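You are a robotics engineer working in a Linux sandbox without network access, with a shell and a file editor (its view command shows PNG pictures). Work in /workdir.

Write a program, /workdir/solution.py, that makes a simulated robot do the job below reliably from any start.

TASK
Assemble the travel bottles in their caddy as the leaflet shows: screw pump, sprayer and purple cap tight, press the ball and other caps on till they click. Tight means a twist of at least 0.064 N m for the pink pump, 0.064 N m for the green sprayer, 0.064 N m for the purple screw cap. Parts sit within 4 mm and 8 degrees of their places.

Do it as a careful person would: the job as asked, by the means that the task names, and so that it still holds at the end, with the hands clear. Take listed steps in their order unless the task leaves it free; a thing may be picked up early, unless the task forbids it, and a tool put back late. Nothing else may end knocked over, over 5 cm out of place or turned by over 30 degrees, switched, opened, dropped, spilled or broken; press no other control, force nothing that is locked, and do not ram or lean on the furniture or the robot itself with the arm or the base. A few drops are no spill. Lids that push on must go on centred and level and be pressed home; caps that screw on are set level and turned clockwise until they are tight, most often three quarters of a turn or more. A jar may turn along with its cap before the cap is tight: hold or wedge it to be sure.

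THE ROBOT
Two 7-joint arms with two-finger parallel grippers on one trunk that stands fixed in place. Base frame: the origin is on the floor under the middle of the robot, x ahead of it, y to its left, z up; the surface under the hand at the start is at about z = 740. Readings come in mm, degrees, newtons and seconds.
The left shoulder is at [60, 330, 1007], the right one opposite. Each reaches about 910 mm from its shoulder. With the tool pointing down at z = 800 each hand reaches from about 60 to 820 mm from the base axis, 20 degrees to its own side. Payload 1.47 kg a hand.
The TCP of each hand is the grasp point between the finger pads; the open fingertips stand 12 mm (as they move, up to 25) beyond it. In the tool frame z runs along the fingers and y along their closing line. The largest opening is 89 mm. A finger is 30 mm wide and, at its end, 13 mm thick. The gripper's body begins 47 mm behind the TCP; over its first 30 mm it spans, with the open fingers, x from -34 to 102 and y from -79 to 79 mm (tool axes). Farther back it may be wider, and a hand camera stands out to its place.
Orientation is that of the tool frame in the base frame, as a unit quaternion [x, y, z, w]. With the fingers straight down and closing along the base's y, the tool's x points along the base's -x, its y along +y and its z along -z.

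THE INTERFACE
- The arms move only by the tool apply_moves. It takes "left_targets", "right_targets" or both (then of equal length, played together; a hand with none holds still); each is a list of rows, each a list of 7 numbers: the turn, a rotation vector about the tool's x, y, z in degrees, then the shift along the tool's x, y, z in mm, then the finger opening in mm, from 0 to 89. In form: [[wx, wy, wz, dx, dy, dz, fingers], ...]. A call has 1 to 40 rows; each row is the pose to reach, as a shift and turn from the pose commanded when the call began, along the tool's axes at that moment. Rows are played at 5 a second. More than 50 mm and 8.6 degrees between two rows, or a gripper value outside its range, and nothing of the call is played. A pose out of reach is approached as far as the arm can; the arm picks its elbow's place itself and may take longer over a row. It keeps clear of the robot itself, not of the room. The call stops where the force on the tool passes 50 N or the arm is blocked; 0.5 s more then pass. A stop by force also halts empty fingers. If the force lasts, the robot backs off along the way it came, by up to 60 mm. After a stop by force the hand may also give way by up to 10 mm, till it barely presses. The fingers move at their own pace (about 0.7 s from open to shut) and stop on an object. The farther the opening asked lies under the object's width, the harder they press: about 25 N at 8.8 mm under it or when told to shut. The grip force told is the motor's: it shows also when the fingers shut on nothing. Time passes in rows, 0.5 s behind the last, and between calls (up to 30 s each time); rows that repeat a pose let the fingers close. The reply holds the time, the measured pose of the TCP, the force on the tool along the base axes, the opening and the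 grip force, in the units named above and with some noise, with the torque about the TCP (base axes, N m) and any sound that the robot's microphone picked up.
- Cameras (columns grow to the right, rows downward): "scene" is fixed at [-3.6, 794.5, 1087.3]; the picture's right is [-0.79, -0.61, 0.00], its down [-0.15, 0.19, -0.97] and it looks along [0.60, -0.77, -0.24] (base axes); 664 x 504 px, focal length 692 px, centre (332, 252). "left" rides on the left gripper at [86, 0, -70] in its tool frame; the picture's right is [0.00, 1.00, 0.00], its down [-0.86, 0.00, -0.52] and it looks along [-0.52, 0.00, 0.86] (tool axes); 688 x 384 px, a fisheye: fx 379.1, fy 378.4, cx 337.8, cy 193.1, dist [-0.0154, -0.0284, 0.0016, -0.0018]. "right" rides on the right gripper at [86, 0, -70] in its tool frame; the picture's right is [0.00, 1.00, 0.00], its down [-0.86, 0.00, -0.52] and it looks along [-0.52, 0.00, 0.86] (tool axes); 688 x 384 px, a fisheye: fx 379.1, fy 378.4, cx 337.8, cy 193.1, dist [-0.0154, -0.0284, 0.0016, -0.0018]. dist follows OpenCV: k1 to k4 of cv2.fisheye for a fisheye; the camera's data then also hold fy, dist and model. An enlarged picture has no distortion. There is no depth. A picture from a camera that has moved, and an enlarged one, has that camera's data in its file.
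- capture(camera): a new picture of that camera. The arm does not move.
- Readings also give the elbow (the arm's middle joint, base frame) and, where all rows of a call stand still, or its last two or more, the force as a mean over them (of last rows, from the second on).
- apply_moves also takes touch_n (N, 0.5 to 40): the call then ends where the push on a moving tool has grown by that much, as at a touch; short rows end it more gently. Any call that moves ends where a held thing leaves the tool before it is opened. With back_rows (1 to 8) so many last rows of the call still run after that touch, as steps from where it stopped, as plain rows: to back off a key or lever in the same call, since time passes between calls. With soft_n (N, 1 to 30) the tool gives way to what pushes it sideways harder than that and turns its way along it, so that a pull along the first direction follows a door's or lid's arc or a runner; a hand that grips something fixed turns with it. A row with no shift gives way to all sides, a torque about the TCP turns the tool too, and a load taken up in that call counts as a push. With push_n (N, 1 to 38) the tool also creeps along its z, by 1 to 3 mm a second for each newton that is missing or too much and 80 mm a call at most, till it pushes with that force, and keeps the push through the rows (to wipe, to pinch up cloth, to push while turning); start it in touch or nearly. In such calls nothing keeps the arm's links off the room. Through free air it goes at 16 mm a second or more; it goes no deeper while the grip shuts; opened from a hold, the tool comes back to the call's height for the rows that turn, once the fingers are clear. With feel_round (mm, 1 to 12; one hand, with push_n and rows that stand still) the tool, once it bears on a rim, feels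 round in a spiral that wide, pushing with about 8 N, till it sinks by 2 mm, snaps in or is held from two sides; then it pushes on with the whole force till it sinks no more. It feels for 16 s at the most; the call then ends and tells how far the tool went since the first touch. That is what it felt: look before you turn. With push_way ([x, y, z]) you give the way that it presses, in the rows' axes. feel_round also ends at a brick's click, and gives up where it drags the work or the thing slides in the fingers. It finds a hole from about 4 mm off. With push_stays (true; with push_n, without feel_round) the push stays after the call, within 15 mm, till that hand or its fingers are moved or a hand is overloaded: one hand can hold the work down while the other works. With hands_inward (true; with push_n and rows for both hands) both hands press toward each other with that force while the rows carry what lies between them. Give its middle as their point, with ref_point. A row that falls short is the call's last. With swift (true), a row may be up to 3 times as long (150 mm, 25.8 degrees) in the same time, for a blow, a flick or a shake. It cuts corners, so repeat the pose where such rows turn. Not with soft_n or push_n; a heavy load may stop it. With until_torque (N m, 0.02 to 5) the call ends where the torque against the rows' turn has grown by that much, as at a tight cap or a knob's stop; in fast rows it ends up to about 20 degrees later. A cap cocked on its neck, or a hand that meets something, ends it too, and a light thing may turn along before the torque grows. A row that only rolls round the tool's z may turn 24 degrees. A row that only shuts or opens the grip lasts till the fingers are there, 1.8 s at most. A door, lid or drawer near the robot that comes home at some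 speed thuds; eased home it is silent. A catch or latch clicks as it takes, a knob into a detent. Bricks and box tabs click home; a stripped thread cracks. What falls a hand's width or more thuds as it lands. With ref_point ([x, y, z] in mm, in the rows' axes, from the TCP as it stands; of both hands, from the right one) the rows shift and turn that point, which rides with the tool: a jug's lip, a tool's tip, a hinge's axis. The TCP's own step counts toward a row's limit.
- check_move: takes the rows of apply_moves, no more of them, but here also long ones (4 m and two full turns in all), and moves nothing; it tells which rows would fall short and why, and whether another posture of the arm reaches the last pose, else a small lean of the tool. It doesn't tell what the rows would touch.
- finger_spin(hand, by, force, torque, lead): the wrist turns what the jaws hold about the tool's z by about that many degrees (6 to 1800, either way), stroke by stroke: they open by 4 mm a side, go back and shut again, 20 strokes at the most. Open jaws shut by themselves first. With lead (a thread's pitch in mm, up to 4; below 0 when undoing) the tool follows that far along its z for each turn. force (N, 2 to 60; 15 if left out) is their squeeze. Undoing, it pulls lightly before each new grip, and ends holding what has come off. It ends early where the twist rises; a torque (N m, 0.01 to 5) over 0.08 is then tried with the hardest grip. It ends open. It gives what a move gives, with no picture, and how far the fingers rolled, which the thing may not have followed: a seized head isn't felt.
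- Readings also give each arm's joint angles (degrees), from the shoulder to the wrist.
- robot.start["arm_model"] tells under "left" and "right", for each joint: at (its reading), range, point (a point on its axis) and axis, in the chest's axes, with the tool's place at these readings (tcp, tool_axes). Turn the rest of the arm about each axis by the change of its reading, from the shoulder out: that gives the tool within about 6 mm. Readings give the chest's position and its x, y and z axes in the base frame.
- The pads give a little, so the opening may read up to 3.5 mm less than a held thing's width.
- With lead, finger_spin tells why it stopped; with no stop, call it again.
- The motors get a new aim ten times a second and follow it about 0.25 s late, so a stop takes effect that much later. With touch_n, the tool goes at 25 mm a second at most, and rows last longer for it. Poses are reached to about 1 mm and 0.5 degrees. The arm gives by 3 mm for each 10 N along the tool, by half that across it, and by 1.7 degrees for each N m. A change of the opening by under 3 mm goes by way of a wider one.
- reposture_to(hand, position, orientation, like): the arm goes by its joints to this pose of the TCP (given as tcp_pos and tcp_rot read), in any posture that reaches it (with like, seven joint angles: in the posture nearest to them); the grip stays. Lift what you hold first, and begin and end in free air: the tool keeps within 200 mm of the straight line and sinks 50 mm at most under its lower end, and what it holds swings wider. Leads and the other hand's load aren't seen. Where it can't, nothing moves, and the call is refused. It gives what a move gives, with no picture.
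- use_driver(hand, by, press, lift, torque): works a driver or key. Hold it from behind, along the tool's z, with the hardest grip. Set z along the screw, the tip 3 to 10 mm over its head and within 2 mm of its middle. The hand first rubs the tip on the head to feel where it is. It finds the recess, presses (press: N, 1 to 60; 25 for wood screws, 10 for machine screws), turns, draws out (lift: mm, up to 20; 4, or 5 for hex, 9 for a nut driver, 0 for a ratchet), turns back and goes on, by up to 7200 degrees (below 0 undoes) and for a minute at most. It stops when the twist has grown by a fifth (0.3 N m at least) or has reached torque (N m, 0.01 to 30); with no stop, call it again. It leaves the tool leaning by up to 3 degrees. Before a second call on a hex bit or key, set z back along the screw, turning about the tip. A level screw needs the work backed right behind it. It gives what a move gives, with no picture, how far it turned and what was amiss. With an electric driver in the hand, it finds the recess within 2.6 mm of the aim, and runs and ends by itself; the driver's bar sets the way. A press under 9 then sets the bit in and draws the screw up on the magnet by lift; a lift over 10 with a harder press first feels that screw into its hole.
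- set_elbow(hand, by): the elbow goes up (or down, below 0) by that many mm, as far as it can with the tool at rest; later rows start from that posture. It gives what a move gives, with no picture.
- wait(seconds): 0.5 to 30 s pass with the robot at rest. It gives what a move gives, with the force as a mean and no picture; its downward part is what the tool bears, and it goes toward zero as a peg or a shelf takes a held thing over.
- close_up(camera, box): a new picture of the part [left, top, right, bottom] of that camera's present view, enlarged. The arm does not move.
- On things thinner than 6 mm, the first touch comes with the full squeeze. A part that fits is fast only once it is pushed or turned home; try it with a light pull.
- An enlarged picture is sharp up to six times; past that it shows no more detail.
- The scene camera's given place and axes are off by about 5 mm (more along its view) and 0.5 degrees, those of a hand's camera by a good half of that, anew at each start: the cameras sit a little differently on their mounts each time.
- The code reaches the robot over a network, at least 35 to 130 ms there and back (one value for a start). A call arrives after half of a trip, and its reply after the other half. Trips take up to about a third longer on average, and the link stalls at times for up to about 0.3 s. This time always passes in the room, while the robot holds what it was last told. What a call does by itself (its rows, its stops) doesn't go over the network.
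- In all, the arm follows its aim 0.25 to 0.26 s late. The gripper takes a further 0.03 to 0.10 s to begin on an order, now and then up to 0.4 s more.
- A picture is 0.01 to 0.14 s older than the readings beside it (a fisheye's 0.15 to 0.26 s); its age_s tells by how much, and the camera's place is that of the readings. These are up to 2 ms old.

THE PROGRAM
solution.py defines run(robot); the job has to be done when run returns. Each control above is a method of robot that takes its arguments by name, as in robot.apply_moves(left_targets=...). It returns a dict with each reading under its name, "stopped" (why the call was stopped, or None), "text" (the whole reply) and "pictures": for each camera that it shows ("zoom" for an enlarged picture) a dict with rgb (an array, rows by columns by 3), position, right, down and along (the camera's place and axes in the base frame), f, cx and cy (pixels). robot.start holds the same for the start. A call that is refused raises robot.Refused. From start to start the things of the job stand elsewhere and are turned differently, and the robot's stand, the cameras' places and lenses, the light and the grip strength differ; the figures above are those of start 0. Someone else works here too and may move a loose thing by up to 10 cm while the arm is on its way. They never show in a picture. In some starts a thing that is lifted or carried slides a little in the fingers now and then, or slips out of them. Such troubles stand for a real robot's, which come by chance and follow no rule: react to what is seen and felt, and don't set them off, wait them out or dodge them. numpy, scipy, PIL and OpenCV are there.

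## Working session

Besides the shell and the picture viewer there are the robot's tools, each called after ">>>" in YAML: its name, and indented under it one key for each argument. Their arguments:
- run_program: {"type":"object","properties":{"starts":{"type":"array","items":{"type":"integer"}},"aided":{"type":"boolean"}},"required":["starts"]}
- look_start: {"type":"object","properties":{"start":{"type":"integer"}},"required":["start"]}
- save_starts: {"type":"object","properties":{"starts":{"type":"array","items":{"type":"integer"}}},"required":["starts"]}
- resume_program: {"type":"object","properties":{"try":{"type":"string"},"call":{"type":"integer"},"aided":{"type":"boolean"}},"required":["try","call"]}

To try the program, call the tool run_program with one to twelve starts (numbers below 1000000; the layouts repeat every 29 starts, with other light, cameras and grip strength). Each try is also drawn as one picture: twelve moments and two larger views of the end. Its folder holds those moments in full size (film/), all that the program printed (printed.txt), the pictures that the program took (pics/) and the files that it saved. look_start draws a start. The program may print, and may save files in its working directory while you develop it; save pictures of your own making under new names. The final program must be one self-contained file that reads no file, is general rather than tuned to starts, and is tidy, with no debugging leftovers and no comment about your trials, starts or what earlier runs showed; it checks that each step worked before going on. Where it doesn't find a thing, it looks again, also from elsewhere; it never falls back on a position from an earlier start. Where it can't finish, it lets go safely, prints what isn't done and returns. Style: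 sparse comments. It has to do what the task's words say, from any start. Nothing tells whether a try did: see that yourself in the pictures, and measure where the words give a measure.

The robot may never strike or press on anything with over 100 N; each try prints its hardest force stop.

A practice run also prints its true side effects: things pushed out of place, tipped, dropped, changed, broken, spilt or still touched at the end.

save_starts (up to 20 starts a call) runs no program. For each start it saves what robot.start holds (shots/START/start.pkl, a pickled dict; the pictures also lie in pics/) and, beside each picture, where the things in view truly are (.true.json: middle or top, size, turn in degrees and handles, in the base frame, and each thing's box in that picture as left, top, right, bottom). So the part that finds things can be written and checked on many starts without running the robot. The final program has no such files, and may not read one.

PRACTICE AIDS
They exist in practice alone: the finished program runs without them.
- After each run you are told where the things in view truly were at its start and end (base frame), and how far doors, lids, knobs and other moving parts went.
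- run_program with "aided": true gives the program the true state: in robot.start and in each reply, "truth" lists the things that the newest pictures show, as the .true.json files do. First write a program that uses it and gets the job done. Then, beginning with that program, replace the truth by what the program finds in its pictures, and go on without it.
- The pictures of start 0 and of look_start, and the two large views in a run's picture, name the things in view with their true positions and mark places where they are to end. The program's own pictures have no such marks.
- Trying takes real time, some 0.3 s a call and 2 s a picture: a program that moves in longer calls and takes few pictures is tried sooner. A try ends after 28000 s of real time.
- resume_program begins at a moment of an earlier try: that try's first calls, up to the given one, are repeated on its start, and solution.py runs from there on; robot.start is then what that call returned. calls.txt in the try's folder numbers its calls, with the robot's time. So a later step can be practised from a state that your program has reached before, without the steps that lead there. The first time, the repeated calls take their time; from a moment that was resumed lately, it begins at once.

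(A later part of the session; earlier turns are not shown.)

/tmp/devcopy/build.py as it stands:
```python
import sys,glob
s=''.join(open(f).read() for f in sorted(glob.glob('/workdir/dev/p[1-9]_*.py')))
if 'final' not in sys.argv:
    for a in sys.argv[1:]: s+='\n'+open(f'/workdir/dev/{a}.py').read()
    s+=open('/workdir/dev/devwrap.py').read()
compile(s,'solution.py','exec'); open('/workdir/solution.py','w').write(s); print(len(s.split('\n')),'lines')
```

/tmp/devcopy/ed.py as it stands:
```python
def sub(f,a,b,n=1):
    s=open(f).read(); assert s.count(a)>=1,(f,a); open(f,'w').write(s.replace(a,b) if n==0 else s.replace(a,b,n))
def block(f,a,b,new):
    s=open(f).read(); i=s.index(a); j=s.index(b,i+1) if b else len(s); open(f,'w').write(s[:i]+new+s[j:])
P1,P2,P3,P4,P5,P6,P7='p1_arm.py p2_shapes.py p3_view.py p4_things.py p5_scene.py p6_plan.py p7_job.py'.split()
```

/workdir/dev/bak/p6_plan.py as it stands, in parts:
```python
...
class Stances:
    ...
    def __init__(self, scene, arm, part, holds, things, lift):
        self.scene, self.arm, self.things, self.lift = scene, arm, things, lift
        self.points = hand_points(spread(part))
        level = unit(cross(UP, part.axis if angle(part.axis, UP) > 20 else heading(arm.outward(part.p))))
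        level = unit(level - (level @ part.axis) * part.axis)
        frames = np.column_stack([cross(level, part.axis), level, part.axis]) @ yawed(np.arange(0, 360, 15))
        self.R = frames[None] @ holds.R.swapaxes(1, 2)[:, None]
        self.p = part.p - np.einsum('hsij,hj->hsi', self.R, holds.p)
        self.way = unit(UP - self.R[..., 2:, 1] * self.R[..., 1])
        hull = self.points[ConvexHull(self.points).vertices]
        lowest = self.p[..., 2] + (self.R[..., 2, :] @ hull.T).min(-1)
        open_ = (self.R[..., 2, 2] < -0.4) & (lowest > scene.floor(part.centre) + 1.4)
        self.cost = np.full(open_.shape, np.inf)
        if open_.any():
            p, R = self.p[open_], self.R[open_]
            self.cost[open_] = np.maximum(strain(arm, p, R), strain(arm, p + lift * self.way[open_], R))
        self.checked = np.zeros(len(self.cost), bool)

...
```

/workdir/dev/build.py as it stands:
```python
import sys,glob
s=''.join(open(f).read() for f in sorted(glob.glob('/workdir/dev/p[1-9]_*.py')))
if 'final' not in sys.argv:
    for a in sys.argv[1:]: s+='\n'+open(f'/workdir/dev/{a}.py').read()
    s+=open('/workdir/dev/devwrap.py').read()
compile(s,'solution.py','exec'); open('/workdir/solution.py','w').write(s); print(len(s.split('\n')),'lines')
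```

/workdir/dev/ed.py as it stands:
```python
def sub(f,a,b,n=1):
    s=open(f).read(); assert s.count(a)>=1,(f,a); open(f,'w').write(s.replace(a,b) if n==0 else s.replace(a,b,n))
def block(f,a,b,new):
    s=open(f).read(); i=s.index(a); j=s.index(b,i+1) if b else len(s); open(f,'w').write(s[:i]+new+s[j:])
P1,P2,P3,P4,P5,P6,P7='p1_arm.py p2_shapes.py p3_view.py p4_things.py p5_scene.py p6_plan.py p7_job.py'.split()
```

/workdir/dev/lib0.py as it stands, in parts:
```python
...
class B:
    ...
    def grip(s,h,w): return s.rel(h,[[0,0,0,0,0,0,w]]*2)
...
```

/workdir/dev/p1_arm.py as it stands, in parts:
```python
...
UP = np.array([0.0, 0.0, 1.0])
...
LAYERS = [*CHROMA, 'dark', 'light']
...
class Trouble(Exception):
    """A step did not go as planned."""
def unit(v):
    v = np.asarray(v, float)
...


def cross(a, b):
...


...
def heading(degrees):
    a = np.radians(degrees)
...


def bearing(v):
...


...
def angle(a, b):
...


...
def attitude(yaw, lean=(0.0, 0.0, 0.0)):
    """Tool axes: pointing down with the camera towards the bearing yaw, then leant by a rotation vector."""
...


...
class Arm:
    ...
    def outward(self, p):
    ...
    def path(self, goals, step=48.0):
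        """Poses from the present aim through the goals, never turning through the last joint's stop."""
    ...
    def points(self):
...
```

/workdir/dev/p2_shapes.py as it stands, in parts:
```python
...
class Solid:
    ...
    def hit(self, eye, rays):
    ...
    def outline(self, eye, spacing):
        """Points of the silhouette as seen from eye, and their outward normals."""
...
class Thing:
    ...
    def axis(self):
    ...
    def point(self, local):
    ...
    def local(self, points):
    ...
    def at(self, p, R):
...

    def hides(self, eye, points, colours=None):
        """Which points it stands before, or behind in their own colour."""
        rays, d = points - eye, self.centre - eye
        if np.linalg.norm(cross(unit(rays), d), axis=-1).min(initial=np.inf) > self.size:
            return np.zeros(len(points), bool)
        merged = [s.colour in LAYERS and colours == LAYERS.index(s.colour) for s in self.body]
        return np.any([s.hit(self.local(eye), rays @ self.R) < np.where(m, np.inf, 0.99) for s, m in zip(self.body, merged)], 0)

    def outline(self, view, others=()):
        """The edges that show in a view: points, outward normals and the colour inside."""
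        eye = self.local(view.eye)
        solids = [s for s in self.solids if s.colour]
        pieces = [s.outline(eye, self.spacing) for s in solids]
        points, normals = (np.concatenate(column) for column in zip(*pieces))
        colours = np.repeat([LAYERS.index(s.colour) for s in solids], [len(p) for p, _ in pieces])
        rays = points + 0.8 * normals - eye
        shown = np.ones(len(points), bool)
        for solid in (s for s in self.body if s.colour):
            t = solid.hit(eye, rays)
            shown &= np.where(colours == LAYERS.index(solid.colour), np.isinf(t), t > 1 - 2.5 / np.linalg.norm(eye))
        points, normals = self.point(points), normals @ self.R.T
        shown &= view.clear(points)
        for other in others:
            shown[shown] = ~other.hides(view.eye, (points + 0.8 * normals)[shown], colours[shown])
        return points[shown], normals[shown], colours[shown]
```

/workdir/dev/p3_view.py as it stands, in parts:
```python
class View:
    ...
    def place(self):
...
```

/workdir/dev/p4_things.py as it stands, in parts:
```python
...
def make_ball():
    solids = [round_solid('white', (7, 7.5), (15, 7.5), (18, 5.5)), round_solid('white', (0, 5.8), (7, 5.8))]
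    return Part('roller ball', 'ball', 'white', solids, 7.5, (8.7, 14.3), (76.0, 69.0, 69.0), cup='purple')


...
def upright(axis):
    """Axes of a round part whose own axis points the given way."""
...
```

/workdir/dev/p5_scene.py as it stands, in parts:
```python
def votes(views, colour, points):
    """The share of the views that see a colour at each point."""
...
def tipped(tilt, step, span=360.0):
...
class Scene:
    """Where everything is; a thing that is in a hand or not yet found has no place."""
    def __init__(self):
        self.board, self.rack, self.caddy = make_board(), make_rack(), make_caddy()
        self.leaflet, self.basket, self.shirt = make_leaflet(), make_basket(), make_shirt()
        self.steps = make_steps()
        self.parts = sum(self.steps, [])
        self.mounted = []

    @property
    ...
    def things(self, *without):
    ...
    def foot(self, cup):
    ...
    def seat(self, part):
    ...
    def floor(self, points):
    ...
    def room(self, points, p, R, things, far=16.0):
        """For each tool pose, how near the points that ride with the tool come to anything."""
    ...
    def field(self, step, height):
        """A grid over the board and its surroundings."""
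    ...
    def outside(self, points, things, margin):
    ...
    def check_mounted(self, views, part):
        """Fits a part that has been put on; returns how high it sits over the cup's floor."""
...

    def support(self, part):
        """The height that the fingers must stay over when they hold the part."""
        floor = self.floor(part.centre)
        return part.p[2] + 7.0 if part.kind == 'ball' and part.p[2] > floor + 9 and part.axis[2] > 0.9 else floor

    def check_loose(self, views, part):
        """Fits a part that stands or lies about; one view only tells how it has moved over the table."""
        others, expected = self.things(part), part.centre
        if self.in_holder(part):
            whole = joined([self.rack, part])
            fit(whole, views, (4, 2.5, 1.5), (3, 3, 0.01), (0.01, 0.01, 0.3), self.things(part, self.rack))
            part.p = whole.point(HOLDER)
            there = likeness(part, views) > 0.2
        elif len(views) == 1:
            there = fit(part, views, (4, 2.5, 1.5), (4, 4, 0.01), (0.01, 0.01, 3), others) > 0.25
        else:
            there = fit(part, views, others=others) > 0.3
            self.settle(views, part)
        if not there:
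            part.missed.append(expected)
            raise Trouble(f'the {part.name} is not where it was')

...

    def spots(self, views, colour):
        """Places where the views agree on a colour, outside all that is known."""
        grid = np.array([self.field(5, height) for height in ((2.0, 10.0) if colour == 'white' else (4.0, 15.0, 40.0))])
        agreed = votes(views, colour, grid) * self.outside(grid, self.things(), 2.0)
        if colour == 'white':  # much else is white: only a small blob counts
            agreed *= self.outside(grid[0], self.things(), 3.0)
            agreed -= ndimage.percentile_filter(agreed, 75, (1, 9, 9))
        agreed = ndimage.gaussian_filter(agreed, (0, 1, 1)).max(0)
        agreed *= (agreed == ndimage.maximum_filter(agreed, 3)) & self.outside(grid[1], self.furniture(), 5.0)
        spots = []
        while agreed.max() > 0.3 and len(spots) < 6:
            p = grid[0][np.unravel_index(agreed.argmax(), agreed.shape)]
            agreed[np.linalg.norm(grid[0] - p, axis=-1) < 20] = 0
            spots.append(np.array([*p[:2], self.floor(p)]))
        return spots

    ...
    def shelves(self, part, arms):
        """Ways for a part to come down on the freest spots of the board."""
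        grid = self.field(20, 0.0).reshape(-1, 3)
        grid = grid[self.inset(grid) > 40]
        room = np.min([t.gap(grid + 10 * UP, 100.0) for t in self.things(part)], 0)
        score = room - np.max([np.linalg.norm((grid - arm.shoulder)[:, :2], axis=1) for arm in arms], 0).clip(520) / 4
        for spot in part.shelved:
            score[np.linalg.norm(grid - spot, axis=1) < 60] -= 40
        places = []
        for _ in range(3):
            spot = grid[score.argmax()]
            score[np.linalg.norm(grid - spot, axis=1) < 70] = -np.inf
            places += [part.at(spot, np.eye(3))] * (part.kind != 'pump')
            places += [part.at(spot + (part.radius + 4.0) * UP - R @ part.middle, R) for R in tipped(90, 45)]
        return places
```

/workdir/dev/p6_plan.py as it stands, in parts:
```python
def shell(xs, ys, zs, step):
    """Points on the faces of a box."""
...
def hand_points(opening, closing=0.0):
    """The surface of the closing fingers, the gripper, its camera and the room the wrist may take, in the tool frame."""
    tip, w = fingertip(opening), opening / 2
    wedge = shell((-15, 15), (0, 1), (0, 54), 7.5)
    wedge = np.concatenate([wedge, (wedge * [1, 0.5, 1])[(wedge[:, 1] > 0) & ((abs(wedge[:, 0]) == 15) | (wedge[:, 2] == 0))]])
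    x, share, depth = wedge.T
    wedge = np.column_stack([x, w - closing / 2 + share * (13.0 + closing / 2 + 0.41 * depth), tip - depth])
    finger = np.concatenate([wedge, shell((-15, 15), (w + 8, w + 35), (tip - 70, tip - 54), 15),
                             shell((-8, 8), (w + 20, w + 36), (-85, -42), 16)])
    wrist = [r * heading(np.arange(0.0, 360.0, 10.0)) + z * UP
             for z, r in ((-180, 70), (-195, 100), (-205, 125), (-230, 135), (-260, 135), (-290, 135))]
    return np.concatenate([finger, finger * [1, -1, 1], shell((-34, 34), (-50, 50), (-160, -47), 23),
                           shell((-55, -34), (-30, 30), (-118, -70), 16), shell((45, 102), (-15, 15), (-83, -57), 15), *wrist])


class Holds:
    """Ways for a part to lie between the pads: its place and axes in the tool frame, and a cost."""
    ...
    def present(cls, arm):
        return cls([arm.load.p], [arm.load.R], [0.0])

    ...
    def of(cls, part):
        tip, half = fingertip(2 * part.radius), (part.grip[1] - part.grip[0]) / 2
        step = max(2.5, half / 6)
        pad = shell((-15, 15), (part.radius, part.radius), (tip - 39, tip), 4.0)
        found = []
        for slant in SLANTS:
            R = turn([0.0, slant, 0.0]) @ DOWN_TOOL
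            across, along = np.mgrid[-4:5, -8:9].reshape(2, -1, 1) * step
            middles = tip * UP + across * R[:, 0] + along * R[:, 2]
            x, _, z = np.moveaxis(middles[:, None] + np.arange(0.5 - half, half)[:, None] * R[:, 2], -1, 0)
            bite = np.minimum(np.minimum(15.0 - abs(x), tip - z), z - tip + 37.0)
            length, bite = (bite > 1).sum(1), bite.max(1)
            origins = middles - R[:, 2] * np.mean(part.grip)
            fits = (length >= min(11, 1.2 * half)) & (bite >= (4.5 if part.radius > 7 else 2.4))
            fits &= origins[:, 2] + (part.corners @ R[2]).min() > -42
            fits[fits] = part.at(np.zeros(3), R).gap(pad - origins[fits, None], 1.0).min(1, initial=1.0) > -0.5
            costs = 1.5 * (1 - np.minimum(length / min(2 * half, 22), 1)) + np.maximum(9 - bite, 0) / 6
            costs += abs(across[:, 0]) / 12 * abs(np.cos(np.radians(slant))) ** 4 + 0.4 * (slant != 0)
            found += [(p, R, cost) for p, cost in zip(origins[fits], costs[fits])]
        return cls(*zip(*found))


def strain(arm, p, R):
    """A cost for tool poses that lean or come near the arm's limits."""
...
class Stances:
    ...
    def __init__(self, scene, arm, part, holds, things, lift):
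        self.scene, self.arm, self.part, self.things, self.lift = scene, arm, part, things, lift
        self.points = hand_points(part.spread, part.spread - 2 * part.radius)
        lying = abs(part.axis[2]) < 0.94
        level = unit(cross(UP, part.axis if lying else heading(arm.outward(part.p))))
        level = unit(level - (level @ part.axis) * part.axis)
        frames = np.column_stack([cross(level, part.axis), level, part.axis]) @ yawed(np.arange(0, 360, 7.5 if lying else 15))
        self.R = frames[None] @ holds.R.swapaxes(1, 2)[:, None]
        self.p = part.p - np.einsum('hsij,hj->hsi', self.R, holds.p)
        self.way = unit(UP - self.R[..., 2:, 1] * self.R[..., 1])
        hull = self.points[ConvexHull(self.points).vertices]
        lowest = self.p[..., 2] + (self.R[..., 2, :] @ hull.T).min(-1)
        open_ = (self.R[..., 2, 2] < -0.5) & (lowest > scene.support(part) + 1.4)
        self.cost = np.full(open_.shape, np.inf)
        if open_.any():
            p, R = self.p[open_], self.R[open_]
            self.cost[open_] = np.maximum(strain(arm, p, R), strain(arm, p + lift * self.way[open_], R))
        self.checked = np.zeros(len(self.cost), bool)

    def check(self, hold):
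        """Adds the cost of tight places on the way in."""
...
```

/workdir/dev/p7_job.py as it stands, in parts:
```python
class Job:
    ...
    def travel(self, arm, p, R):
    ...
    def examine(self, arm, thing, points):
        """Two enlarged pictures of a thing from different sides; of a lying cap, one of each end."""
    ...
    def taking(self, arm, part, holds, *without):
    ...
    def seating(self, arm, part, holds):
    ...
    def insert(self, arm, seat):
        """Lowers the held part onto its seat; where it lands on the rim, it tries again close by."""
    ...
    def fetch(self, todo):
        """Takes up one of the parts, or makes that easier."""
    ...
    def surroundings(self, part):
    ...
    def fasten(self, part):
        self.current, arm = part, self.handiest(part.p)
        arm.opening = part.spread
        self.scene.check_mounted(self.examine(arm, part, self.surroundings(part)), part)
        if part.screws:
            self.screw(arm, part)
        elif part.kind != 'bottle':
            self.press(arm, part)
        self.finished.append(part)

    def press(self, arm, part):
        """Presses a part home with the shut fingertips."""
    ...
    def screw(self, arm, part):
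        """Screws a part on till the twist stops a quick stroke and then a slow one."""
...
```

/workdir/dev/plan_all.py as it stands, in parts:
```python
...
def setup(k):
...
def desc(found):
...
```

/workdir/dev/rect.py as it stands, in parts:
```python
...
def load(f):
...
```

```bash
cd /workdir/dev; cat plan_all.py fake.py pa.sh crops.py show.py t_ball.py lib0.py | cut -c1-220
```

```text
exec(open('/workdir/dev/ex.py').read())
import os
class Rob:
    Refused=KeyError
    def __init__(s,k): s.start=pickle.load(open(f'/workdir/shots/{k}/start.pkl','rb'))
    def check_move(s,**k): return {'text':''}
def setup(k):
    job=Job(Rob(k)); sc=job.scene; T=truth(k); V=[a.first_view for a in job.arms]
    for a in job.arms: a.cast=colour_cast(V)
    def put(t,name,z,dyaw=0,off=(0,0,0)):
        q=T[name]; t.R=turn([0,0,q['yaw']+dyaw]); t.p=np.array([*q['centre'][:2],z])-t.R@off
    put(sc.board,'blue felt board',748); put(sc.rack,'wooden pump rack',748); put(sc.caddy,'white bottle caddy',748)
    if 'travel bottle leaflet' in T: put(sc.leaflet,'travel bottle leaflet',740,90,(96,0,0))
    else: sc.leaflet.p=sc.board.p+[235,20,-8]
    sc.basket.p=sc.board.p+[90,475,-8]; sc.shirt.p=sc.board.p+[40,-495,-8]
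    if 'lilac t-shirt' in T: sc.basket.p=np.array([*T['lilac t-shirt']['centre'][:2],740])-[22,8,0]
    if 'folded lilac t-shirt' in T: sc.shirt.p=np.array([*T['folded lilac t-shirt']['centre'][:2],740])
    for part in sc.parts:
        t=T[TN.get(part.name,part.name)]; m=(part.corners.min(0)+part.corners.max(0))/2; best=None
        if part.kind=='ball': part.p=sc.rack.point(HOLDER); continue
        for s in((1,-1) if t['tilt']>5 else (1,)):
            a=np.cos(np.radians(t['tilt']))*UP+np.sin(np.radians(t['tilt']))*heading(np.array(t['yaw']+90.*s)); R=upright(a)
            q=part.at(np.array(t['centre'])-R@m,R); sc_=fit(q.at(q.p,q.R),V,(5,3),4,2)
            if best is None or sc_>best[0]: best=sc_,q
        part.p,part.R=best[1].p,best[1].R
    ds=[d for d in sorted(glob.glob('/workdir/runs/0*_start*')) if int(d.split('start')[1])%29==k and d.split('/')[-1][:3] in('016','019') and os.path.exists(d+'/meta.pkl')]
    if ds:
        m=pickle.load(open(ds[-1]+'/meta.pkl','rb'))['things']
        for t in [sc.board,*sc.things()]:
            if t.name in m: t.p,t.R=m[t.name]
    job.make_room=lambda arm:None
    return job
def desc(found):
    c,h,ch=found
    return '%s c%.1f '%(ch[0].arm.side[0],c)+'/'.join('%.0f'%angle(s.pose(h)[1][:,2],-UP) for s in ch)
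def sim(k):
    job=setup(k); sc=job.scene; out=[]; t0=time.process_time()
    job.study=lambda *a:None
    def take(part,found):
        arm=found[2][0].arm; arm.part=part; out.append(f'{part.name}:{desc(found)}'+('' if found[2][0].part.radius==part.radius else ' r%.1f'%found[2][0].part.radius)); part.p=None; return arm
    def put_on(arm):
        p=arm.part; s=sc.seat(p); p.p,p.R=s.p-(p.rest-p.home)*UP,s.R; sc.mounted.append(p); job.finished.append(p); arm.part=None
        if p.screws:
            a=job.handiest(p.p); out.append('turn%d sp%d'%(job.free_turn(a,p,job.top_grip(p),35)[1],ARM_REACH-a.stretch(job.top_grip(p)+45*UP,DOWN_TOOL)))
    def put_down(arm,place): p=arm.part; p.p,p.R=place.p,place.R; arm.part=None; out.append('DOWN')
    def drag(places):
        c=sc.caddy; out.append('DRAG %.0f mm %.0f deg short %.0f->%.0f'%(np.linalg.norm(places[-1].p-c.p),angle(c.R[:,0],places[-1].R[:,0]),job.shortfall(c.p[None],c.R[None])[0],job.shortfall(places[-1].p[None],places[-1
    job.take,job.put_on,job.put_down,job.drag=take,put_on,put_down,drag
    job.steady_caddy(); out.append('short %.0f'%job.shortfall(sc.caddy.p[None],sc.caddy.R[None])[0])
    try:
        for step in sc.steps:
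            for _ in range(8):
                todo=[p for p in step if p not in job.finished]
                if todo: job.fetch(todo)
    except Trouble as e: out.append('!!! '+str(e))
    print(k,'cpu%.0f'%(time.process_time()-t0),' | '.join(out).replace(' bottle','B').replace('roller ','').replace('screw ','').replace('purple','pu').replace('green','gr').replace('pink','pk'),flush=True)
if __name__=='__main__':
    for k in sys.argv[1:]: sim(int(k))
import sys; sys.path.insert(0,'/workdir/dev')
from dl import *; from cat import cat
class FakeArm:
    def __init__(s,side): s.side=side; s.mount=np.zeros(6); s.cur=None
    def pose(s): return s.cur['pose']
    def reading(s,n): return s.cur['width']
def views(View,run):
    D=load(run); arms={s:FakeArm(s) for s in('left','right')}; V=[]
    for d in D:
        a=arms[d['side']]; a.cur=d; v=View(a,d['pic']); v.tag=d['tag']; v.truth={t['name']:t for t in d['truth'] or []}; V.append(v)
    return V,arms
import pickle
from truth import truth
def start_views(View,k):
    s=pickle.load(open(f'/workdir/shots/{k}/start.pkl','rb')); V=[]
    for side in('left','right'):
        a=FakeArm(side); a.cur=dict(pose=(np.array(s[side+'_tcp_pos']),Rotation.from_quat(s[side+'_tcp_rot']).as_matrix()),width=88)
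        V.append(View(a,s['pictures'][side]))
    return V
from scipy.spatial.transform import Rotation
export OMP_NUM_THREADS=1 OPENBLAS_NUM_THREADS=1
echo "$@" | tr ' ' '\n' | timeout 560 xargs -P 2 -n 1 python3 plan_all.py 2>&1 | sed -e 's/ | turn225 sp[0-9]*//g' -e 's/ c[01]\.[0-9] 0\/0//g' -e 's/ | short 0//' | sort -n
exec(open('/workdir/dev/ex.py').read())
import show
class A0:
    def __init__(s,side,m): s.side=side; s.mount,s.cast=m; s.cur=None
    def pose(s): return s.cur['pose']
    def reading(s,n): return s.cur['width']
def load_run(r):
    m=show.meta(show.rundir(r)); arms={s:A0(s,m['mounts'][s]) for s in('left','right')}; V=[]
    for d in m['views']:
        a=arms[d['side']]; a.cur=d; pic=dict(d['pic']); pic['rgb']=cv2.imread(d['file'])[...,::-1].copy(); v=View(a,pic); v.n=d['n']; v.truth=d['truth']; V.append(v)
    sc=Scene()
    for t in [sc.board,sc.leaflet,sc.basket,sc.shirt,sc.rack,sc.caddy,*sc.parts]:
        if t.name in m['things']: t.p,t.R=m['things'][t.name]
    return sc,V
if __name__=='__main__':
    ims=[]
    for a in sys.argv[1:]:
        r,name=a.split(':'); sc,V=load_run(r); name=name.replace('_',' '); c=np.array(truth(int(r.split('start')[-1]))[TN.get(name,name)]['centre'])
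        vs=sorted([v for v in V[2:] if v.clear(c[None])[0]],key=lambda v:v.pixel_size(c))[:4]
        for v in vs: ims.append(draw(v,[t for t in sc.things() if t.name in(name,'leaflet','shirt','basket')],3,crop=(c,90),size=340))
        ims+=[ims[-1]*0]*(4-len(vs))
    cat('/workdir/dev/v.png',ims,4,1)
import sys,pickle,glob,cv2,numpy as np
sys.path.insert(0,'/workdir/dev'); from cat import cat
def rundir(r): return sorted(glob.glob(f'/workdir/runs/*{r}' if 'start' in r else f'/workdir/runs/*_start{r}'))[-1]
def meta(d):
    m=pickle.load(open(d+'/meta.pkl','rb')); files=sorted((f for f in glob.glob(d+'/pics/*.png') if 'scene' not in f),key=lambda f:(int(f.split('/')[-1].split('_')[0]),f))
    assert len(files)==len(m['views']),(len(files),len(m['views']))
    for v,f in zip(m['views'],files): v['file']=f
    return m
if __name__=='__main__':
    ims=[]; d=None
    for a in sys.argv[3:]:
        if a.startswith('s'): d=rundir(a[1:] if 'start' not in a else a[1:]); M={v['n']:v for v in meta(d)['views']}; continue
        n=int(a); im=cv2.imread(M[n]['file']); s=int(sys.argv[2])/max(im.shape[:2]); im=cv2.resize(im,None,fx=s,fy=s,interpolation=cv2.INTER_AREA if s<1 else cv2.INTER_CUBIC)
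        marks=M[n]['marks']
        for k,m in enumerate(marks):
            for u in m.astype(float): cv2.circle(im,tuple((((u+.5)*s-.5)*16).astype(int).tolist()),14,[(0,0,255),(0,255,255),(255,255,0),(0,255,0)][(len(marks)-1-k)%4],-1,cv2.LINE_AA,4)
        cv2.putText(im,a,(4,16),0,.6,(255,255,255),2); ims.append(im)
    cat('/workdir/dev/v.png',ims,int(sys.argv[1]),1)
from crops import *
for run,a,b,names in (('027_start215',478,500,2),('027_start215',519,542,2),('027_start220',633,655,2)):
    sc,V=load_run(run); S=[v for v in V if a<=v.n<=b]
    ball=sc.steps[2][0]; ball.handled=True; sc.mounted=sc.steps[0][:2]+sc.steps[1]
    print([s.round() for s in (setattr(ball,'p',None) or sc.spots(S,'white'))])
    t=time.time(); sc.find_parts(S,[ball]); print(ball.centre,ball.axis,S[-1].truth['white roller ball']['centre'],time.time()-t)
sc,V=load_run('027_start220'); M={v.n:v for v in V}
cap=sc.steps[3][0]; bot=sc.steps[0][2]; bot.p,bot.R=np.array([677.,179.5,751.4]),np.eye(3); sc.steps[2][0].p=None
for vs in ((586,590),(547,550),(529,533),(596,600)):
    cap.p,cap.R=np.array([677.9,184.1,819.2]),upright(UP+0.2*heading(np.array(-95.)))
    print(vs,fit(cap,[M[n] for n in vs],others=sc.things(cap)),cap.p,angle(cap.axis,UP))
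import numpy as np, pickle, json
from scipy.spatial.transform import Rotation as Rot
D=Rot.from_quat([0,1,0,0])
def frame(z,x):
    z=np.array(z,float); z/=np.linalg.norm(z); x=np.array(x,float); x-=z*(x@z); x/=np.linalg.norm(x)
    return Rot.from_matrix(np.array([x,np.cross(z,x),z]).T)
def yaw(a): return Rot.from_euler('z',a,degrees=True)
def short(r,h):
    keep=[l for l in r['text'].split('\n') if not l.startswith(('left_','right_','chest','time','left joints','right joints','stopped in'))]
    f=lambda k:np.round(r[h+k],3).tolist()
    return f"t={r['time']} p={f('_tcp_pos')} F={f('_contact_force')} T={f('_ft_torque')} w={r[h+'_width']} g={r[h+'_gripper_force']} stop={str(r['stopped'])[:110]} {keep}"
class B:
    def __init__(s,robot):
        s.robot=robot; s.r=robot.start; s.w={h:min(89,robot.start[h+'_width']) for h in('left','right')}
        s.truth={t['name']:t for t in robot.start.get('truth',[])}
        s.c={h:s.meas(h) for h in('left','right')}
    def pose(s,h): return s.c[h]
    def meas(s,h): return np.array(s.r[h+'_tcp_pos']),Rot.from_quat(s.r[h+'_tcp_rot'])
    def call(s,name,h,**k):
        r=getattr(s.robot,name)(**k)
        if 'left_tcp_pos' in r:
            s.r=r; print(name[:5],h[0],short(r,h))
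            p,R=s.c[h]; m,M=s.meas(h)
            if name=='apply_moves':
                a=k[h+'_targets'][-1]; p=p+R.apply(a[3:6]); R=R*Rot.from_rotvec(a[:3],degrees=True)
            print('      err',np.round(m-p,1),np.round((M*R.inv()).as_rotvec(degrees=True),1),'j7',r[h+'_joint angles'][6])
            if r['stopped'] or 'push_n' in k or name not in('apply_moves','wait'):
                F=np.array(r[h+'_contact_force']); z=M.apply([0,0,1])
                p=m-(0.3*(F@z)*z if np.linalg.norm(F)>3 else 0); R=M
            s.c[h]=(p,R)
        else: print(name,r['text'])
        return r
    def goto(s,h,p=None,R=None,w=None,step=45,rstep=8,hold=0,**k):
        p0,R0=s.pose(h)
        if p is None: p=p0
        if R is None: R=R0
        if w is not None: s.w[h]=w
        rv=(R0.inv()*R).as_rotvec(degrees=True); d=R0.inv().apply(np.array(p)-p0)
        n=int(max(np.linalg.norm(rv)/rstep,np.linalg.norm(d)/step))+1
        rows=[[float(x) for x in [*(rv*i/n),*(d*i/n),s.w[h]]] for i in range(1,n+1)]
        rows+=rows[-1:]*hold
        return s.call('apply_moves',h,**{h+'_targets':rows},**k)
    def rel(s,h,rows,**k):
        s.w[h]=rows[-1][6]
        return s.call('apply_moves',h,**{h+'_targets':[[float(x) for x in r] for r in rows]},**k)
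    def grip(s,h,w): return s.rel(h,[[0,0,0,0,0,0,w]]*2)
    def cam(s,c):
        if c=='scene':
            if not hasattr(s,'sc'):
                s.sc=(s.robot.start.get('pictures',{}).get('scene') or s.robot.capture(camera='scene')['pictures']['scene'])
            return s.sc
        p,R=s.pose(c)
        return dict(position=p+R.apply([86,0,-70]),right=R.apply([0,1,0]),down=R.apply([-.855,0,-.519]),along=R.apply([-.519,0,.855]),f=379.,cx=338,cy=193,model='fisheye')
    def zoom(s,c,P,half):
        k=s.cam(c); d=np.array(P)-k['position']; v=np.array([d@k['right'],d@k['down'],d@k['along']])
        if 'model' in k:
            r=np.hypot(v[0],v[1]); th=np.arctan2(r,v[2]); u=k['f']*th*v[:2]/r+[k['cx'],k['cy']]
        else: u=k['f']*v[:2]/v[2]+[k['cx'],k['cy']]
        a=k['f']*half/np.linalg.norm(d)
        W,H=(664,504) if c=='scene' else (688,384)
        box=[int(max(0,u[0]-a)),int(max(0,u[1]-a)),int(min(W,u[0]+a)),int(min(H,u[1]+a))]
        r=s.robot.close_up(camera=c,box=box)
        for t in r.get('truth',[]): s.truth[t['name']]=t
        print('zoom',c,box,r['text'])
        return r
    def tr(s,*names):
        for n in names:
            t=s.truth[n]; print('   TRUE',n,t['centre'],'yaw',t['yaw'],'tilt',t['tilt'],{k:v for k,v in t.items() if k not in('name','centre','yaw','tilt','size')})
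```

```bash
cd /workdir/dev; mkdir -p bak/v28; cp p[1-7]_*.py bak/v28/; cat ex.py; cat > /tmp/e1.py <<'EOF'
import sys; sys.path.insert(0,'/workdir/dev')
from ed import *
block(P2,"    def hides(self","    def outline(self, view",'''    def hit(self, eye, points):
        """For the ray to each point: where it meets the thing (1 is at the point), and the colour there."""
        rays = points - eye
        if np.linalg.norm(cross(unit(rays), self.centre - eye), axis=-1).min(initial=np.inf) > self.size:
            return np.full(len(points), np.inf), np.full(len(points), -1)
        t = np.array([s.hit(self.local(eye), rays @ self.R) for s in self.body])
        return t.min(0), np.array([LAYERS.index(s.colour) if s.colour else -1 for s in self.body])[t.argmin(0)]

    def hides(self, eye, points):
        return self.hit(eye, points)[0] < 0.99

''')
block(P2,"        for other in others:\n            shown[shown]",None,'''        points, normals, colours = points[shown], normals[shown], colours[shown]
        nearest, backdrop = np.full(len(points), np.inf), np.full(len(points), -1)
        for other in others:
            t, colour = other.hit(view.eye, points + 0.8 * normals)
            nearest, backdrop = np.minimum(t, nearest), np.where(t < nearest, colour, backdrop)
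        shown = (nearest > 0.99) & (backdrop != colours)
        return points[shown], normals[shown], colours[shown]
''')
sub(P6,'''        return cls([arm.load.p], [arm.load.R], [0.0])''','''        """The hold that an arm has, with some play for a grip that came out a little deep."""
        return cls([arm.load.p + 2.0 * UP], [arm.load.R], [0.0])''')
sub(P6,"(bite >= (4.5 if part.radius > 7 else 2.4))","(bite >= np.clip(0.42 * part.radius, 2.4, 4.5))")
sub(P7,'''        self.scene.check_mounted(self.examine(arm, part, self.surroundings(part)), part)
        if part.screws:
            self.screw(arm, part)
        elif part.kind != 'bottle':
            self.press(arm, part)
''','''        if part.screws or not part.engaged:
            self.scene.check_mounted(self.examine(arm, part, self.surroundings(part)), part)
        if part.screws:
            self.screw(arm, part)
        elif part.kind != 'bottle' and not part.engaged:
            self.press(arm, part)
''')
EOF
python3 /tmp/e1.py; cat > t_lie.py <<'EOF'
from plan_all import *
for k in map(int,sys.argv[1:]):
    job=setup(k); sc=job.scene
    for step in sc.steps[:2]:
        for p in step: s=sc.seat(p); p.p,p.R=s.p-(p.rest-p.home)*UP,s.R; sc.mounted.append(p)
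    ball=sc.steps[2][0]; rng=np.random.default_rng(k)
    for n in range(6):
        while 1:
            c=sc.board.point([rng.uniform(-250,250),rng.uniform(-130,190),0]); c[2]=sc.floor(c)+7.5
            if sc.outside(c,sc.things(ball),12): break
        az=rng.uniform(-180,180); ball.R=upright(heading(np.array(az))); ball.p=c-ball.R@ball.middle
        out=[]; t0=time.process_time()
        def take(part,found):
            arm=found[2][0].arm; arm.part=part; out.append(f'{part.name}:{desc(found)}'); part.p=None; return arm
        def put_down(arm,place): p=arm.part; p.p,p.R=place.p.copy(),place.R; p.p[2]-=4*(abs(p.axis[2])<.5); arm.part=None; out.append('DOWN az%.0f tilt%.0f'%(bearing(p.axis),angle(p.axis,UP)))
        job.take,job.put_down=take,put_down; job.study=lambda *a:None
        def put_on(part,found): out.append('ON '+desc(found)+' hold %s'%Holds.of(part).p[found[1]].round(1)); raise KeyboardInterrupt
        job.put_on=put_on
        try:
            for _ in range(3): job.fetch([ball])
        except Trouble as e: out.append('!!! '+str(e))
        except KeyboardInterrupt: pass
        print(k,c.round(),round(az),'cpu%.0f'%(time.process_time()-t0),' | '.join(out),flush=True)
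EOF
export OMP_NUM_THREADS=1; (timeout 500 python3 t_lie.py 23 > /tmp/a.txt 2>&1 &  timeout 500 python3 t_lie.py 20 > /tmp/b.txt 2>&1; wait); cat /tmp/a.txt /tmp/b.txt
```

```text
import sys,time,glob
for f in sorted(glob.glob('/workdir/dev/p[1-9]_*.py')): exec(compile(open(f).read(),f,'exec'))
exec(open('/workdir/dev/fake.py').read())
np.set_printoptions(precision=2,suppress=True,linewidth=200)
def draw(v,things,scale=1,others=(),crop=None,size=None):
    im=cv2.resize(v.rgb[...,::-1],None,fx=scale,fy=scale,interpolation=cv2.INTER_CUBIC)
    for t in things:
        P,N,C=t.outline(v,others)
        for u in v.project(P): cv2.circle(im,tuple((((u+.5)*scale-.5)*16).astype(int).tolist()),14,(0,0,255) if 'pink' not in t.name else (0,255,255),-1,cv2.LINE_AA,4)
    if crop is not None:
        c=((v.project(crop[0])+.5)*scale); h=int(crop[1]/v.pixel_size(crop[0])*scale)
        im=cv2.getRectSubPix(im,(2*h,2*h),(float(c[0]),float(c[1])))
        if size: im=cv2.resize(im,(size,size),interpolation=cv2.INTER_AREA if 2*h>size else cv2.INTER_CUBIC)
    return im
def prep(run):
    V,arms=views(View,run); T={}
    for v in V: T.update(v.truth)
    S=[v for v in V if v.tag in('survey','start')]
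    for a in arms.values(): a.cast=colour_cast([v for v in S if v.arm is a])
    b=T['blue felt board']; board=make_board().at([*b['centre'][:2],748],turn([0,0,b['yaw']]))
    calibrate(list(arms.values()),S,board)
    for v in V: v.place()
    return V,S,arms,T,board
TN={'pink bottle':'pink travel bottle','green bottle':'green travel bottle','purple bottle':'purple travel bottle','roller ball':'white roller ball','green cap':'green bottle cap','pink cap':'pink bottle cap','caddy':'white bottle caddy','rack':'wooden pump rack','board':'blue felt board'}
def mid(t): return t.point((t.corners.min(0)+t.corners.max(0))/2) if t.name!='roller ball' else t.point([0,0,10.5])
def from_truth(part,T,views):
    t=T[TN.get(part.name,part.name)]; m=(part.corners.min(0)+part.corners.max(0))/2; best=None
    for s in((1,-1) if t['tilt']>5 else (1,)):
        a=np.cos(np.radians(t['tilt']))*UP+np.sin(np.radians(t['tilt']))*heading(np.array(t['yaw']+90.*s)); R=upright(a)
        q=part.at(np.array(t['centre'])-R@m,R); sc=fit(q,views)
        if best is None or sc>best[0]: best=sc,q
    return best
23 [294. 288. 756.] 55 cpu21 !!! no way to bring the roller ball to its place
23 [335. -73. 756.] -102 cpu28 pink cap:r c0.2 0/0 | DOWN az0 tilt0 | !!! no way to bring the roller ball to its place
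23 [418.  -2. 756.] -31 cpu22 !!! no way to bring the roller ball to its place
23 [282. 178. 756.] -16 cpu4 !!! no way to bring the roller ball to its place
23 [483.  89. 756.] 45 cpu26 !!! no way to bring the roller ball to its place
23 [274. -20. 756.] 56 cpu23 !!! no way to bring the roller ball to its place
20 [553. 220. 756.] -136 cpu23 !!! no way to bring the roller ball to its place
20 [536.  99. 756.] -154 cpu23 !!! no way to bring the roller ball to its place
20 [721. 311. 748.] 70 cpu20 !!! no way to bring the roller ball to its place
20 [610. 136. 756.] -83 cpu27 !!! no way to bring the roller ball to its place
20 [663. 334. 756.] 113 cpu23 !!! no way to bring the roller ball to its place
20 [511. 358. 756.] -148 cpu20 !!! no way to bring the roller ball to its place
```

```bash
cd /workdir/dev; cat > t_lie2.py <<'EOF'
from plan_all import *
k=20; job=setup(k); sc=job.scene
for step in sc.steps[:2]:
    for p in step: s=sc.seat(p); p.p,p.R=s.p-(p.rest-p.home)*UP,s.R; sc.mounted.append(p)
for p in sc.steps[3]+sc.steps[4]: p.p=None
ball=sc.steps[2][0]; print(sc.caddy.p,sc.board.p,sc.foot('purple'))
c=sc.board.point([-100,-60,7.5]); print(c)
arm=job.arms[0]
ball.R=upright(heading(arm.outward(c)+180)); ball.p=c-ball.R@ball.middle
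H=Holds.of(ball); a=job.taking(arm,ball,H); 
b=[job.seating(x,ball,H) for x in job.arms]
a0=a.cost.min(1); b0=np.min([x.cost.min(1) for x in b],0)
for h in range(len(H.cost)):
    sl=angle(H.R[h][:,2],-UP)
    if np.isfinite(a0[h]) and sl<75:
        a.check(h); [x.check(h) for x in b]
        print(round(sl),H.p[h]+H.R[h]@ball.middle,'hold %.1f'%H.cost[h],'take %.1f->%.1f'%(a0[h],a.cost[h].min()),'seat %.1f->%.1f'%(b0[h],min(x.cost[h].min() for x in b)))
EOF
python3 t_lie2.py
```

```text
[481. 168. 748.] [535. 110. 748.] [540.17 161.78 752.  ]
[475.  210.  755.5]
45 [-12.37   0.    19.68] hold 1.6 take 2.1->inf seat inf->inf
55 [-7.58  0.   22.73] hold 1.4 take 1.3->inf seat inf->inf
55 [-9.63  0.   21.29] hold 1.2 take 1.3->inf seat inf->inf
55 [-11.67   0.    19.86] hold 1.2 take 1.2->inf seat inf->inf
70 [-7.05  0.   22.41] hold 1.3 take 0.2->inf seat inf->inf
70 [-9.4   0.   21.56] hold 1.2 take 0.2->inf seat inf->inf
70 [-11.75   0.    20.7 ] hold 1.4 take 0.2->inf seat inf->inf
```

```bash
cd /workdir/dev; cat > /tmp/e2.py <<'EOF'
import sys; sys.path.insert(0,'/workdir/dev')
from ed import *
block(P5,"    def support(self","    def check_loose","")
sub(P6,"scene.support(part) + 1.4","scene.floor(part.centre) + 1.4")
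sub(P6,'''    finger = np.concatenate([wedge, shell((-15, 15), (w + 8, w + 35), (tip - 70, tip - 54), 15),
                             shell((-8, 8), (w + 20, w + 36), (-85, -42), 16)])''','''    finger = np.concatenate([wedge, shell((-15, 15), (w + 8, w + 35), (tip - 70, tip - 54), 15),
                             shell((-8, 8), (w + 20, w + 36), (-85, -42), 16),
                             shell((-12.5, 12.5), [w - closing / 2] * 2, (tip, tip), 2.5)])''')
sub(P6,'''            found += [(p, R, cost)''','''            costs -= 4.0 * (part.kind == 'ball')  # its places are all tight
            found += [(p, R, cost)''')
sub(P4,"(76.0, 69.0, 69.0)","(76.0, 71.0, 69.0)")
EOF
python3 /tmp/e2.py; sed -i 's/\[-100,-60,7.5\]/[100,-40,7.5]/; s/sl<75/sl<60/' t_lie2.py; python3 t_lie2.py
```

```text
[481. 168. 748.] [535. 110. 748.] [540.17 161.78 752.  ]
[495.   10.  755.5]
35 [-10.45   0.    23.14] hold -1.9 take 1.5->2.5 seat 0.6->7.7
35 [-11.88   0.    21.09] hold -2.4 take 1.5->2.5 seat 0.6->inf
45 [-8.84  0.   23.21] hold -2.2 take 1.0->2.5 seat 1.0->8.6
45 [-10.61   0.    21.44] hold -2.6 take 1.0->2.5 seat 1.0->inf
45 [-12.37   0.    19.68] hold -2.4 take 1.0->2.5 seat 1.0->inf
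55 [-7.58  0.   22.73] hold -2.6 take 0.6->2.5 seat 1.6->inf
55 [-9.63  0.   21.29] hold -2.8 take 0.6->2.5 seat 1.6->inf
55 [-11.67   0.    19.86] hold -2.8 take 0.6->2.5 seat 1.6->inf
```

```bash
cd /workdir/dev; sed -i "s/costs -= 4.0 \* (part.kind == 'ball')/costs -= 6.0 * (part.kind == 'ball')/" p6_plan.py; export OMP_NUM_THREADS=1; (timeout 500 python3 t_lie.py 23 > /tmp/a.txt 2>&1 &  timeout 500 python3 t_lie.py 20 > /tmp/b.txt 2>&1; wait); cat /tmp/a.txt /tmp/b.txt
```

```text
23 [294. 288. 756.] 55 cpu1 ON l c7.4 45/45 hold [-0.7  0.  31.3]
23 [335. -73. 756.] -102 cpu12 pink cap:r c0.2 0/0 | DOWN az0 tilt0 | roller ball:l c-2.6 0/0 | DOWN az45 tilt90 | ON l c6.4 55/35 hold [-3.8  0.  32.6]
23 [418.  -2. 756.] -31 cpu21 roller ball:l c-3.8 0/0 | DOWN az0 tilt90 | roller ball:l c-3.8 0/0 | DOWN az0 tilt90 | roller ball:l c-3.8 0/0 | DOWN az0 tilt90
23 [282. 178. 756.] -16 cpu3 !!! no way to bring the roller ball to its place
23 [483.  89. 756.] 45 cpu23 roller ball:r c-3.8 0/0 | DOWN az0 tilt90 | roller ball:l c-3.8 0/0 | DOWN az0 tilt90 | roller ball:l c-3.8 0/0 | DOWN az0 tilt90
23 [274. -20. 756.] 56 cpu1 ON l c7.0 45/45 hold [-0.7  0.  31.3]
20 [553. 220. 756.] -136 cpu7 roller ball:l c-3.5 0/0 | DOWN az45 tilt90 | ON l c7.3 45/45 hold [-0.7  0.  31.3]
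20 [536.  99. 756.] -154 cpu0 ON l c7.0 55/35 hold [-3.8  0.  32.6]
20 [721. 311. 748.] 70 cpu6 roller ball:l c-3.6 0/0 | DOWN az45 tilt90 | ON l c7.3 45/45 hold [-0.7  0.  31.3]
20 [610. 136. 756.] -83 cpu7 roller ball:l c-3.7 0/0 | DOWN az45 tilt90 | ON l c7.3 45/45 hold [-0.7  0.  31.3]
20 [663. 334. 756.] 113 cpu7 roller ball:l c-3.5 0/0 | DOWN az45 tilt90 | ON l c7.3 45/45 hold [-0.7  0.  31.3]
20 [511. 358. 756.] -148 cpu1 ON l c6.9 55/35 hold [-3.8  0.  32.6]
```

```bash
cd /workdir/dev; cat > /tmp/e3.py <<'EOF'
import sys; sys.path.insert(0,'/workdir/dev')
from ed import *
sub(P5,'''            places += [part.at(spot + (part.radius + 4.0) * UP - R @ part.middle, R) for R in tipped(90, 45)]''',
'''            height = part.radius + 4.0 * (part.kind != 'ball')
            places += [part.at(spot + height * UP - R @ part.middle, R) for R in tipped(90, 45)]''')
block(P5,"    def spots(self","        agreed = ndimage.gaussian_filter(agreed",'''    def colour_map(self, views, colour):
        grid = np.array([self.field(5, height) for height in ((2.0, 10.0) if colour == 'white' else (4.0, 15.0, 40.0))])
        return grid, votes(views, colour, grid)

    def spots(self, views, colour):
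        """Places where the views agree on a colour, outside all that is known."""
        grid, agreed = self.colour_map(views, colour)
        agreed *= self.outside(grid, self.things(), 2.0)
        if colour == 'white':  # much else is white: only a small blob counts, and not what was there at first
            if self.whites is None:
                self.whites = ndimage.maximum_filter(agreed, (1, 3, 3))
            agreed *= self.outside(grid[0], self.things(), 3.0)
            agreed -= np.maximum(ndimage.percentile_filter(agreed, 75, (1, 9, 9)), 0.7 * self.whites)
''')
sub(P5,"        self.mounted = []\n","        self.mounted, self.whites = [], None\n")
sub(P5,'''    def colour_map(self, views, colour):
        grid = np.array([self.field(5, height) for height in ((2.0, 10.0) if colour == 'white' else (4.0, 15.0, 40.0))])
        return grid, votes(views, colour, grid)

''','')
sub(P5,'''        grid, agreed = self.colour_map(views, colour)
        agreed *= self.outside(grid, self.things(), 2.0)
''','''        grid = np.array([self.field(5, height) for height in ((2.0, 10.0) if colour == 'white' else (4.0, 15.0, 40.0))])
        agreed = votes(views, colour, grid) * self.outside(grid, self.things(), 2.0)
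''')
EOF
python3 /tmp/e3.py; sed -i 's/; p.p\[2\]-=4\*(abs(p.axis\[2\])<.5)//' t_lie.py; cat > x_ball.py <<'EOF'
# practice only: purple bottle and ball only; the ball is first dropped lying somewhere
_init = Scene.__init__
def _sinit(self):
    _init(self); self.steps = [[self.steps[0][2]], self.steps[2]]
Scene.__init__ = _sinit
Job.inspect = lambda self: None
_take = Job.take
_B = dict(n=0)
def _btake(self, part, found):
    arm = _take(self, part, found)
    if part.kind == 'ball' and _B['n'] == 0:
        _B['n'] = 1; sc = self.scene
        rng = np.random.default_rng(int(abs(self.robot.start['left_tcp_pos'][0]) * 10))
        for _ in range(200):
            c = sc.board.point([rng.uniform(-250, 250), rng.uniform(-90, 190), 0]); c[2] = sc.floor(c) + 45
            R = attitude(arm.outward(c) + rng.uniform(-60, 60), 48 * heading(np.array(rng.uniform(0, 360))))
            p = c - R @ arm.load.centre
            if strain(arm, p[None], R[None])[0] < 2.5 and sc.outside(c - 35 * UP, sc.things(), 35) and sc.room(arm.points(), p[None], R[None], sc.things())[0] > 12:
                try: self.travel(arm, p, R); break
                except Trouble: pass
        arm.grip(25.0); arm.grip(0.0); print('DROP', _S['n'], c.round())
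        raise Trouble('dropped')
    return arm
Job.take = _btake
EOF
python3 build.py x_ball; export OMP_NUM_THREADS=1; timeout 500 python3 t_lie.py 23
```

```text
1999 lines
23 [294. 288. 756.] 55 cpu1 ON l c7.4 45/45 hold [-0.7  0.  31.3]
23 [335. -73. 756.] -102 cpu13 pink cap:r c0.2 0/0 | DOWN az0 tilt0 | roller ball:l c-1.6 0/0 | DOWN az45 tilt90 | ON l c7.1 45/45 hold [-0.7  0.  31.3]
23 [418.  -2. 756.] -31 cpu7 roller ball:r c-2.7 0/0 | DOWN az45 tilt90 | ON l c7.1 45/45 hold [-0.7  0.  31.3]
23 [282. 178. 756.] -16 cpu3 !!! no way to bring the roller ball to its place
23 [483.  89. 756.] 45 cpu7 roller ball:r c-2.7 0/0 | DOWN az45 tilt90 | ON l c7.1 45/45 hold [-0.7  0.  31.3]
23 [274. -20. 756.] 56 cpu1 ON l c7.0 45/45 hold [-0.7  0.  31.3]
```

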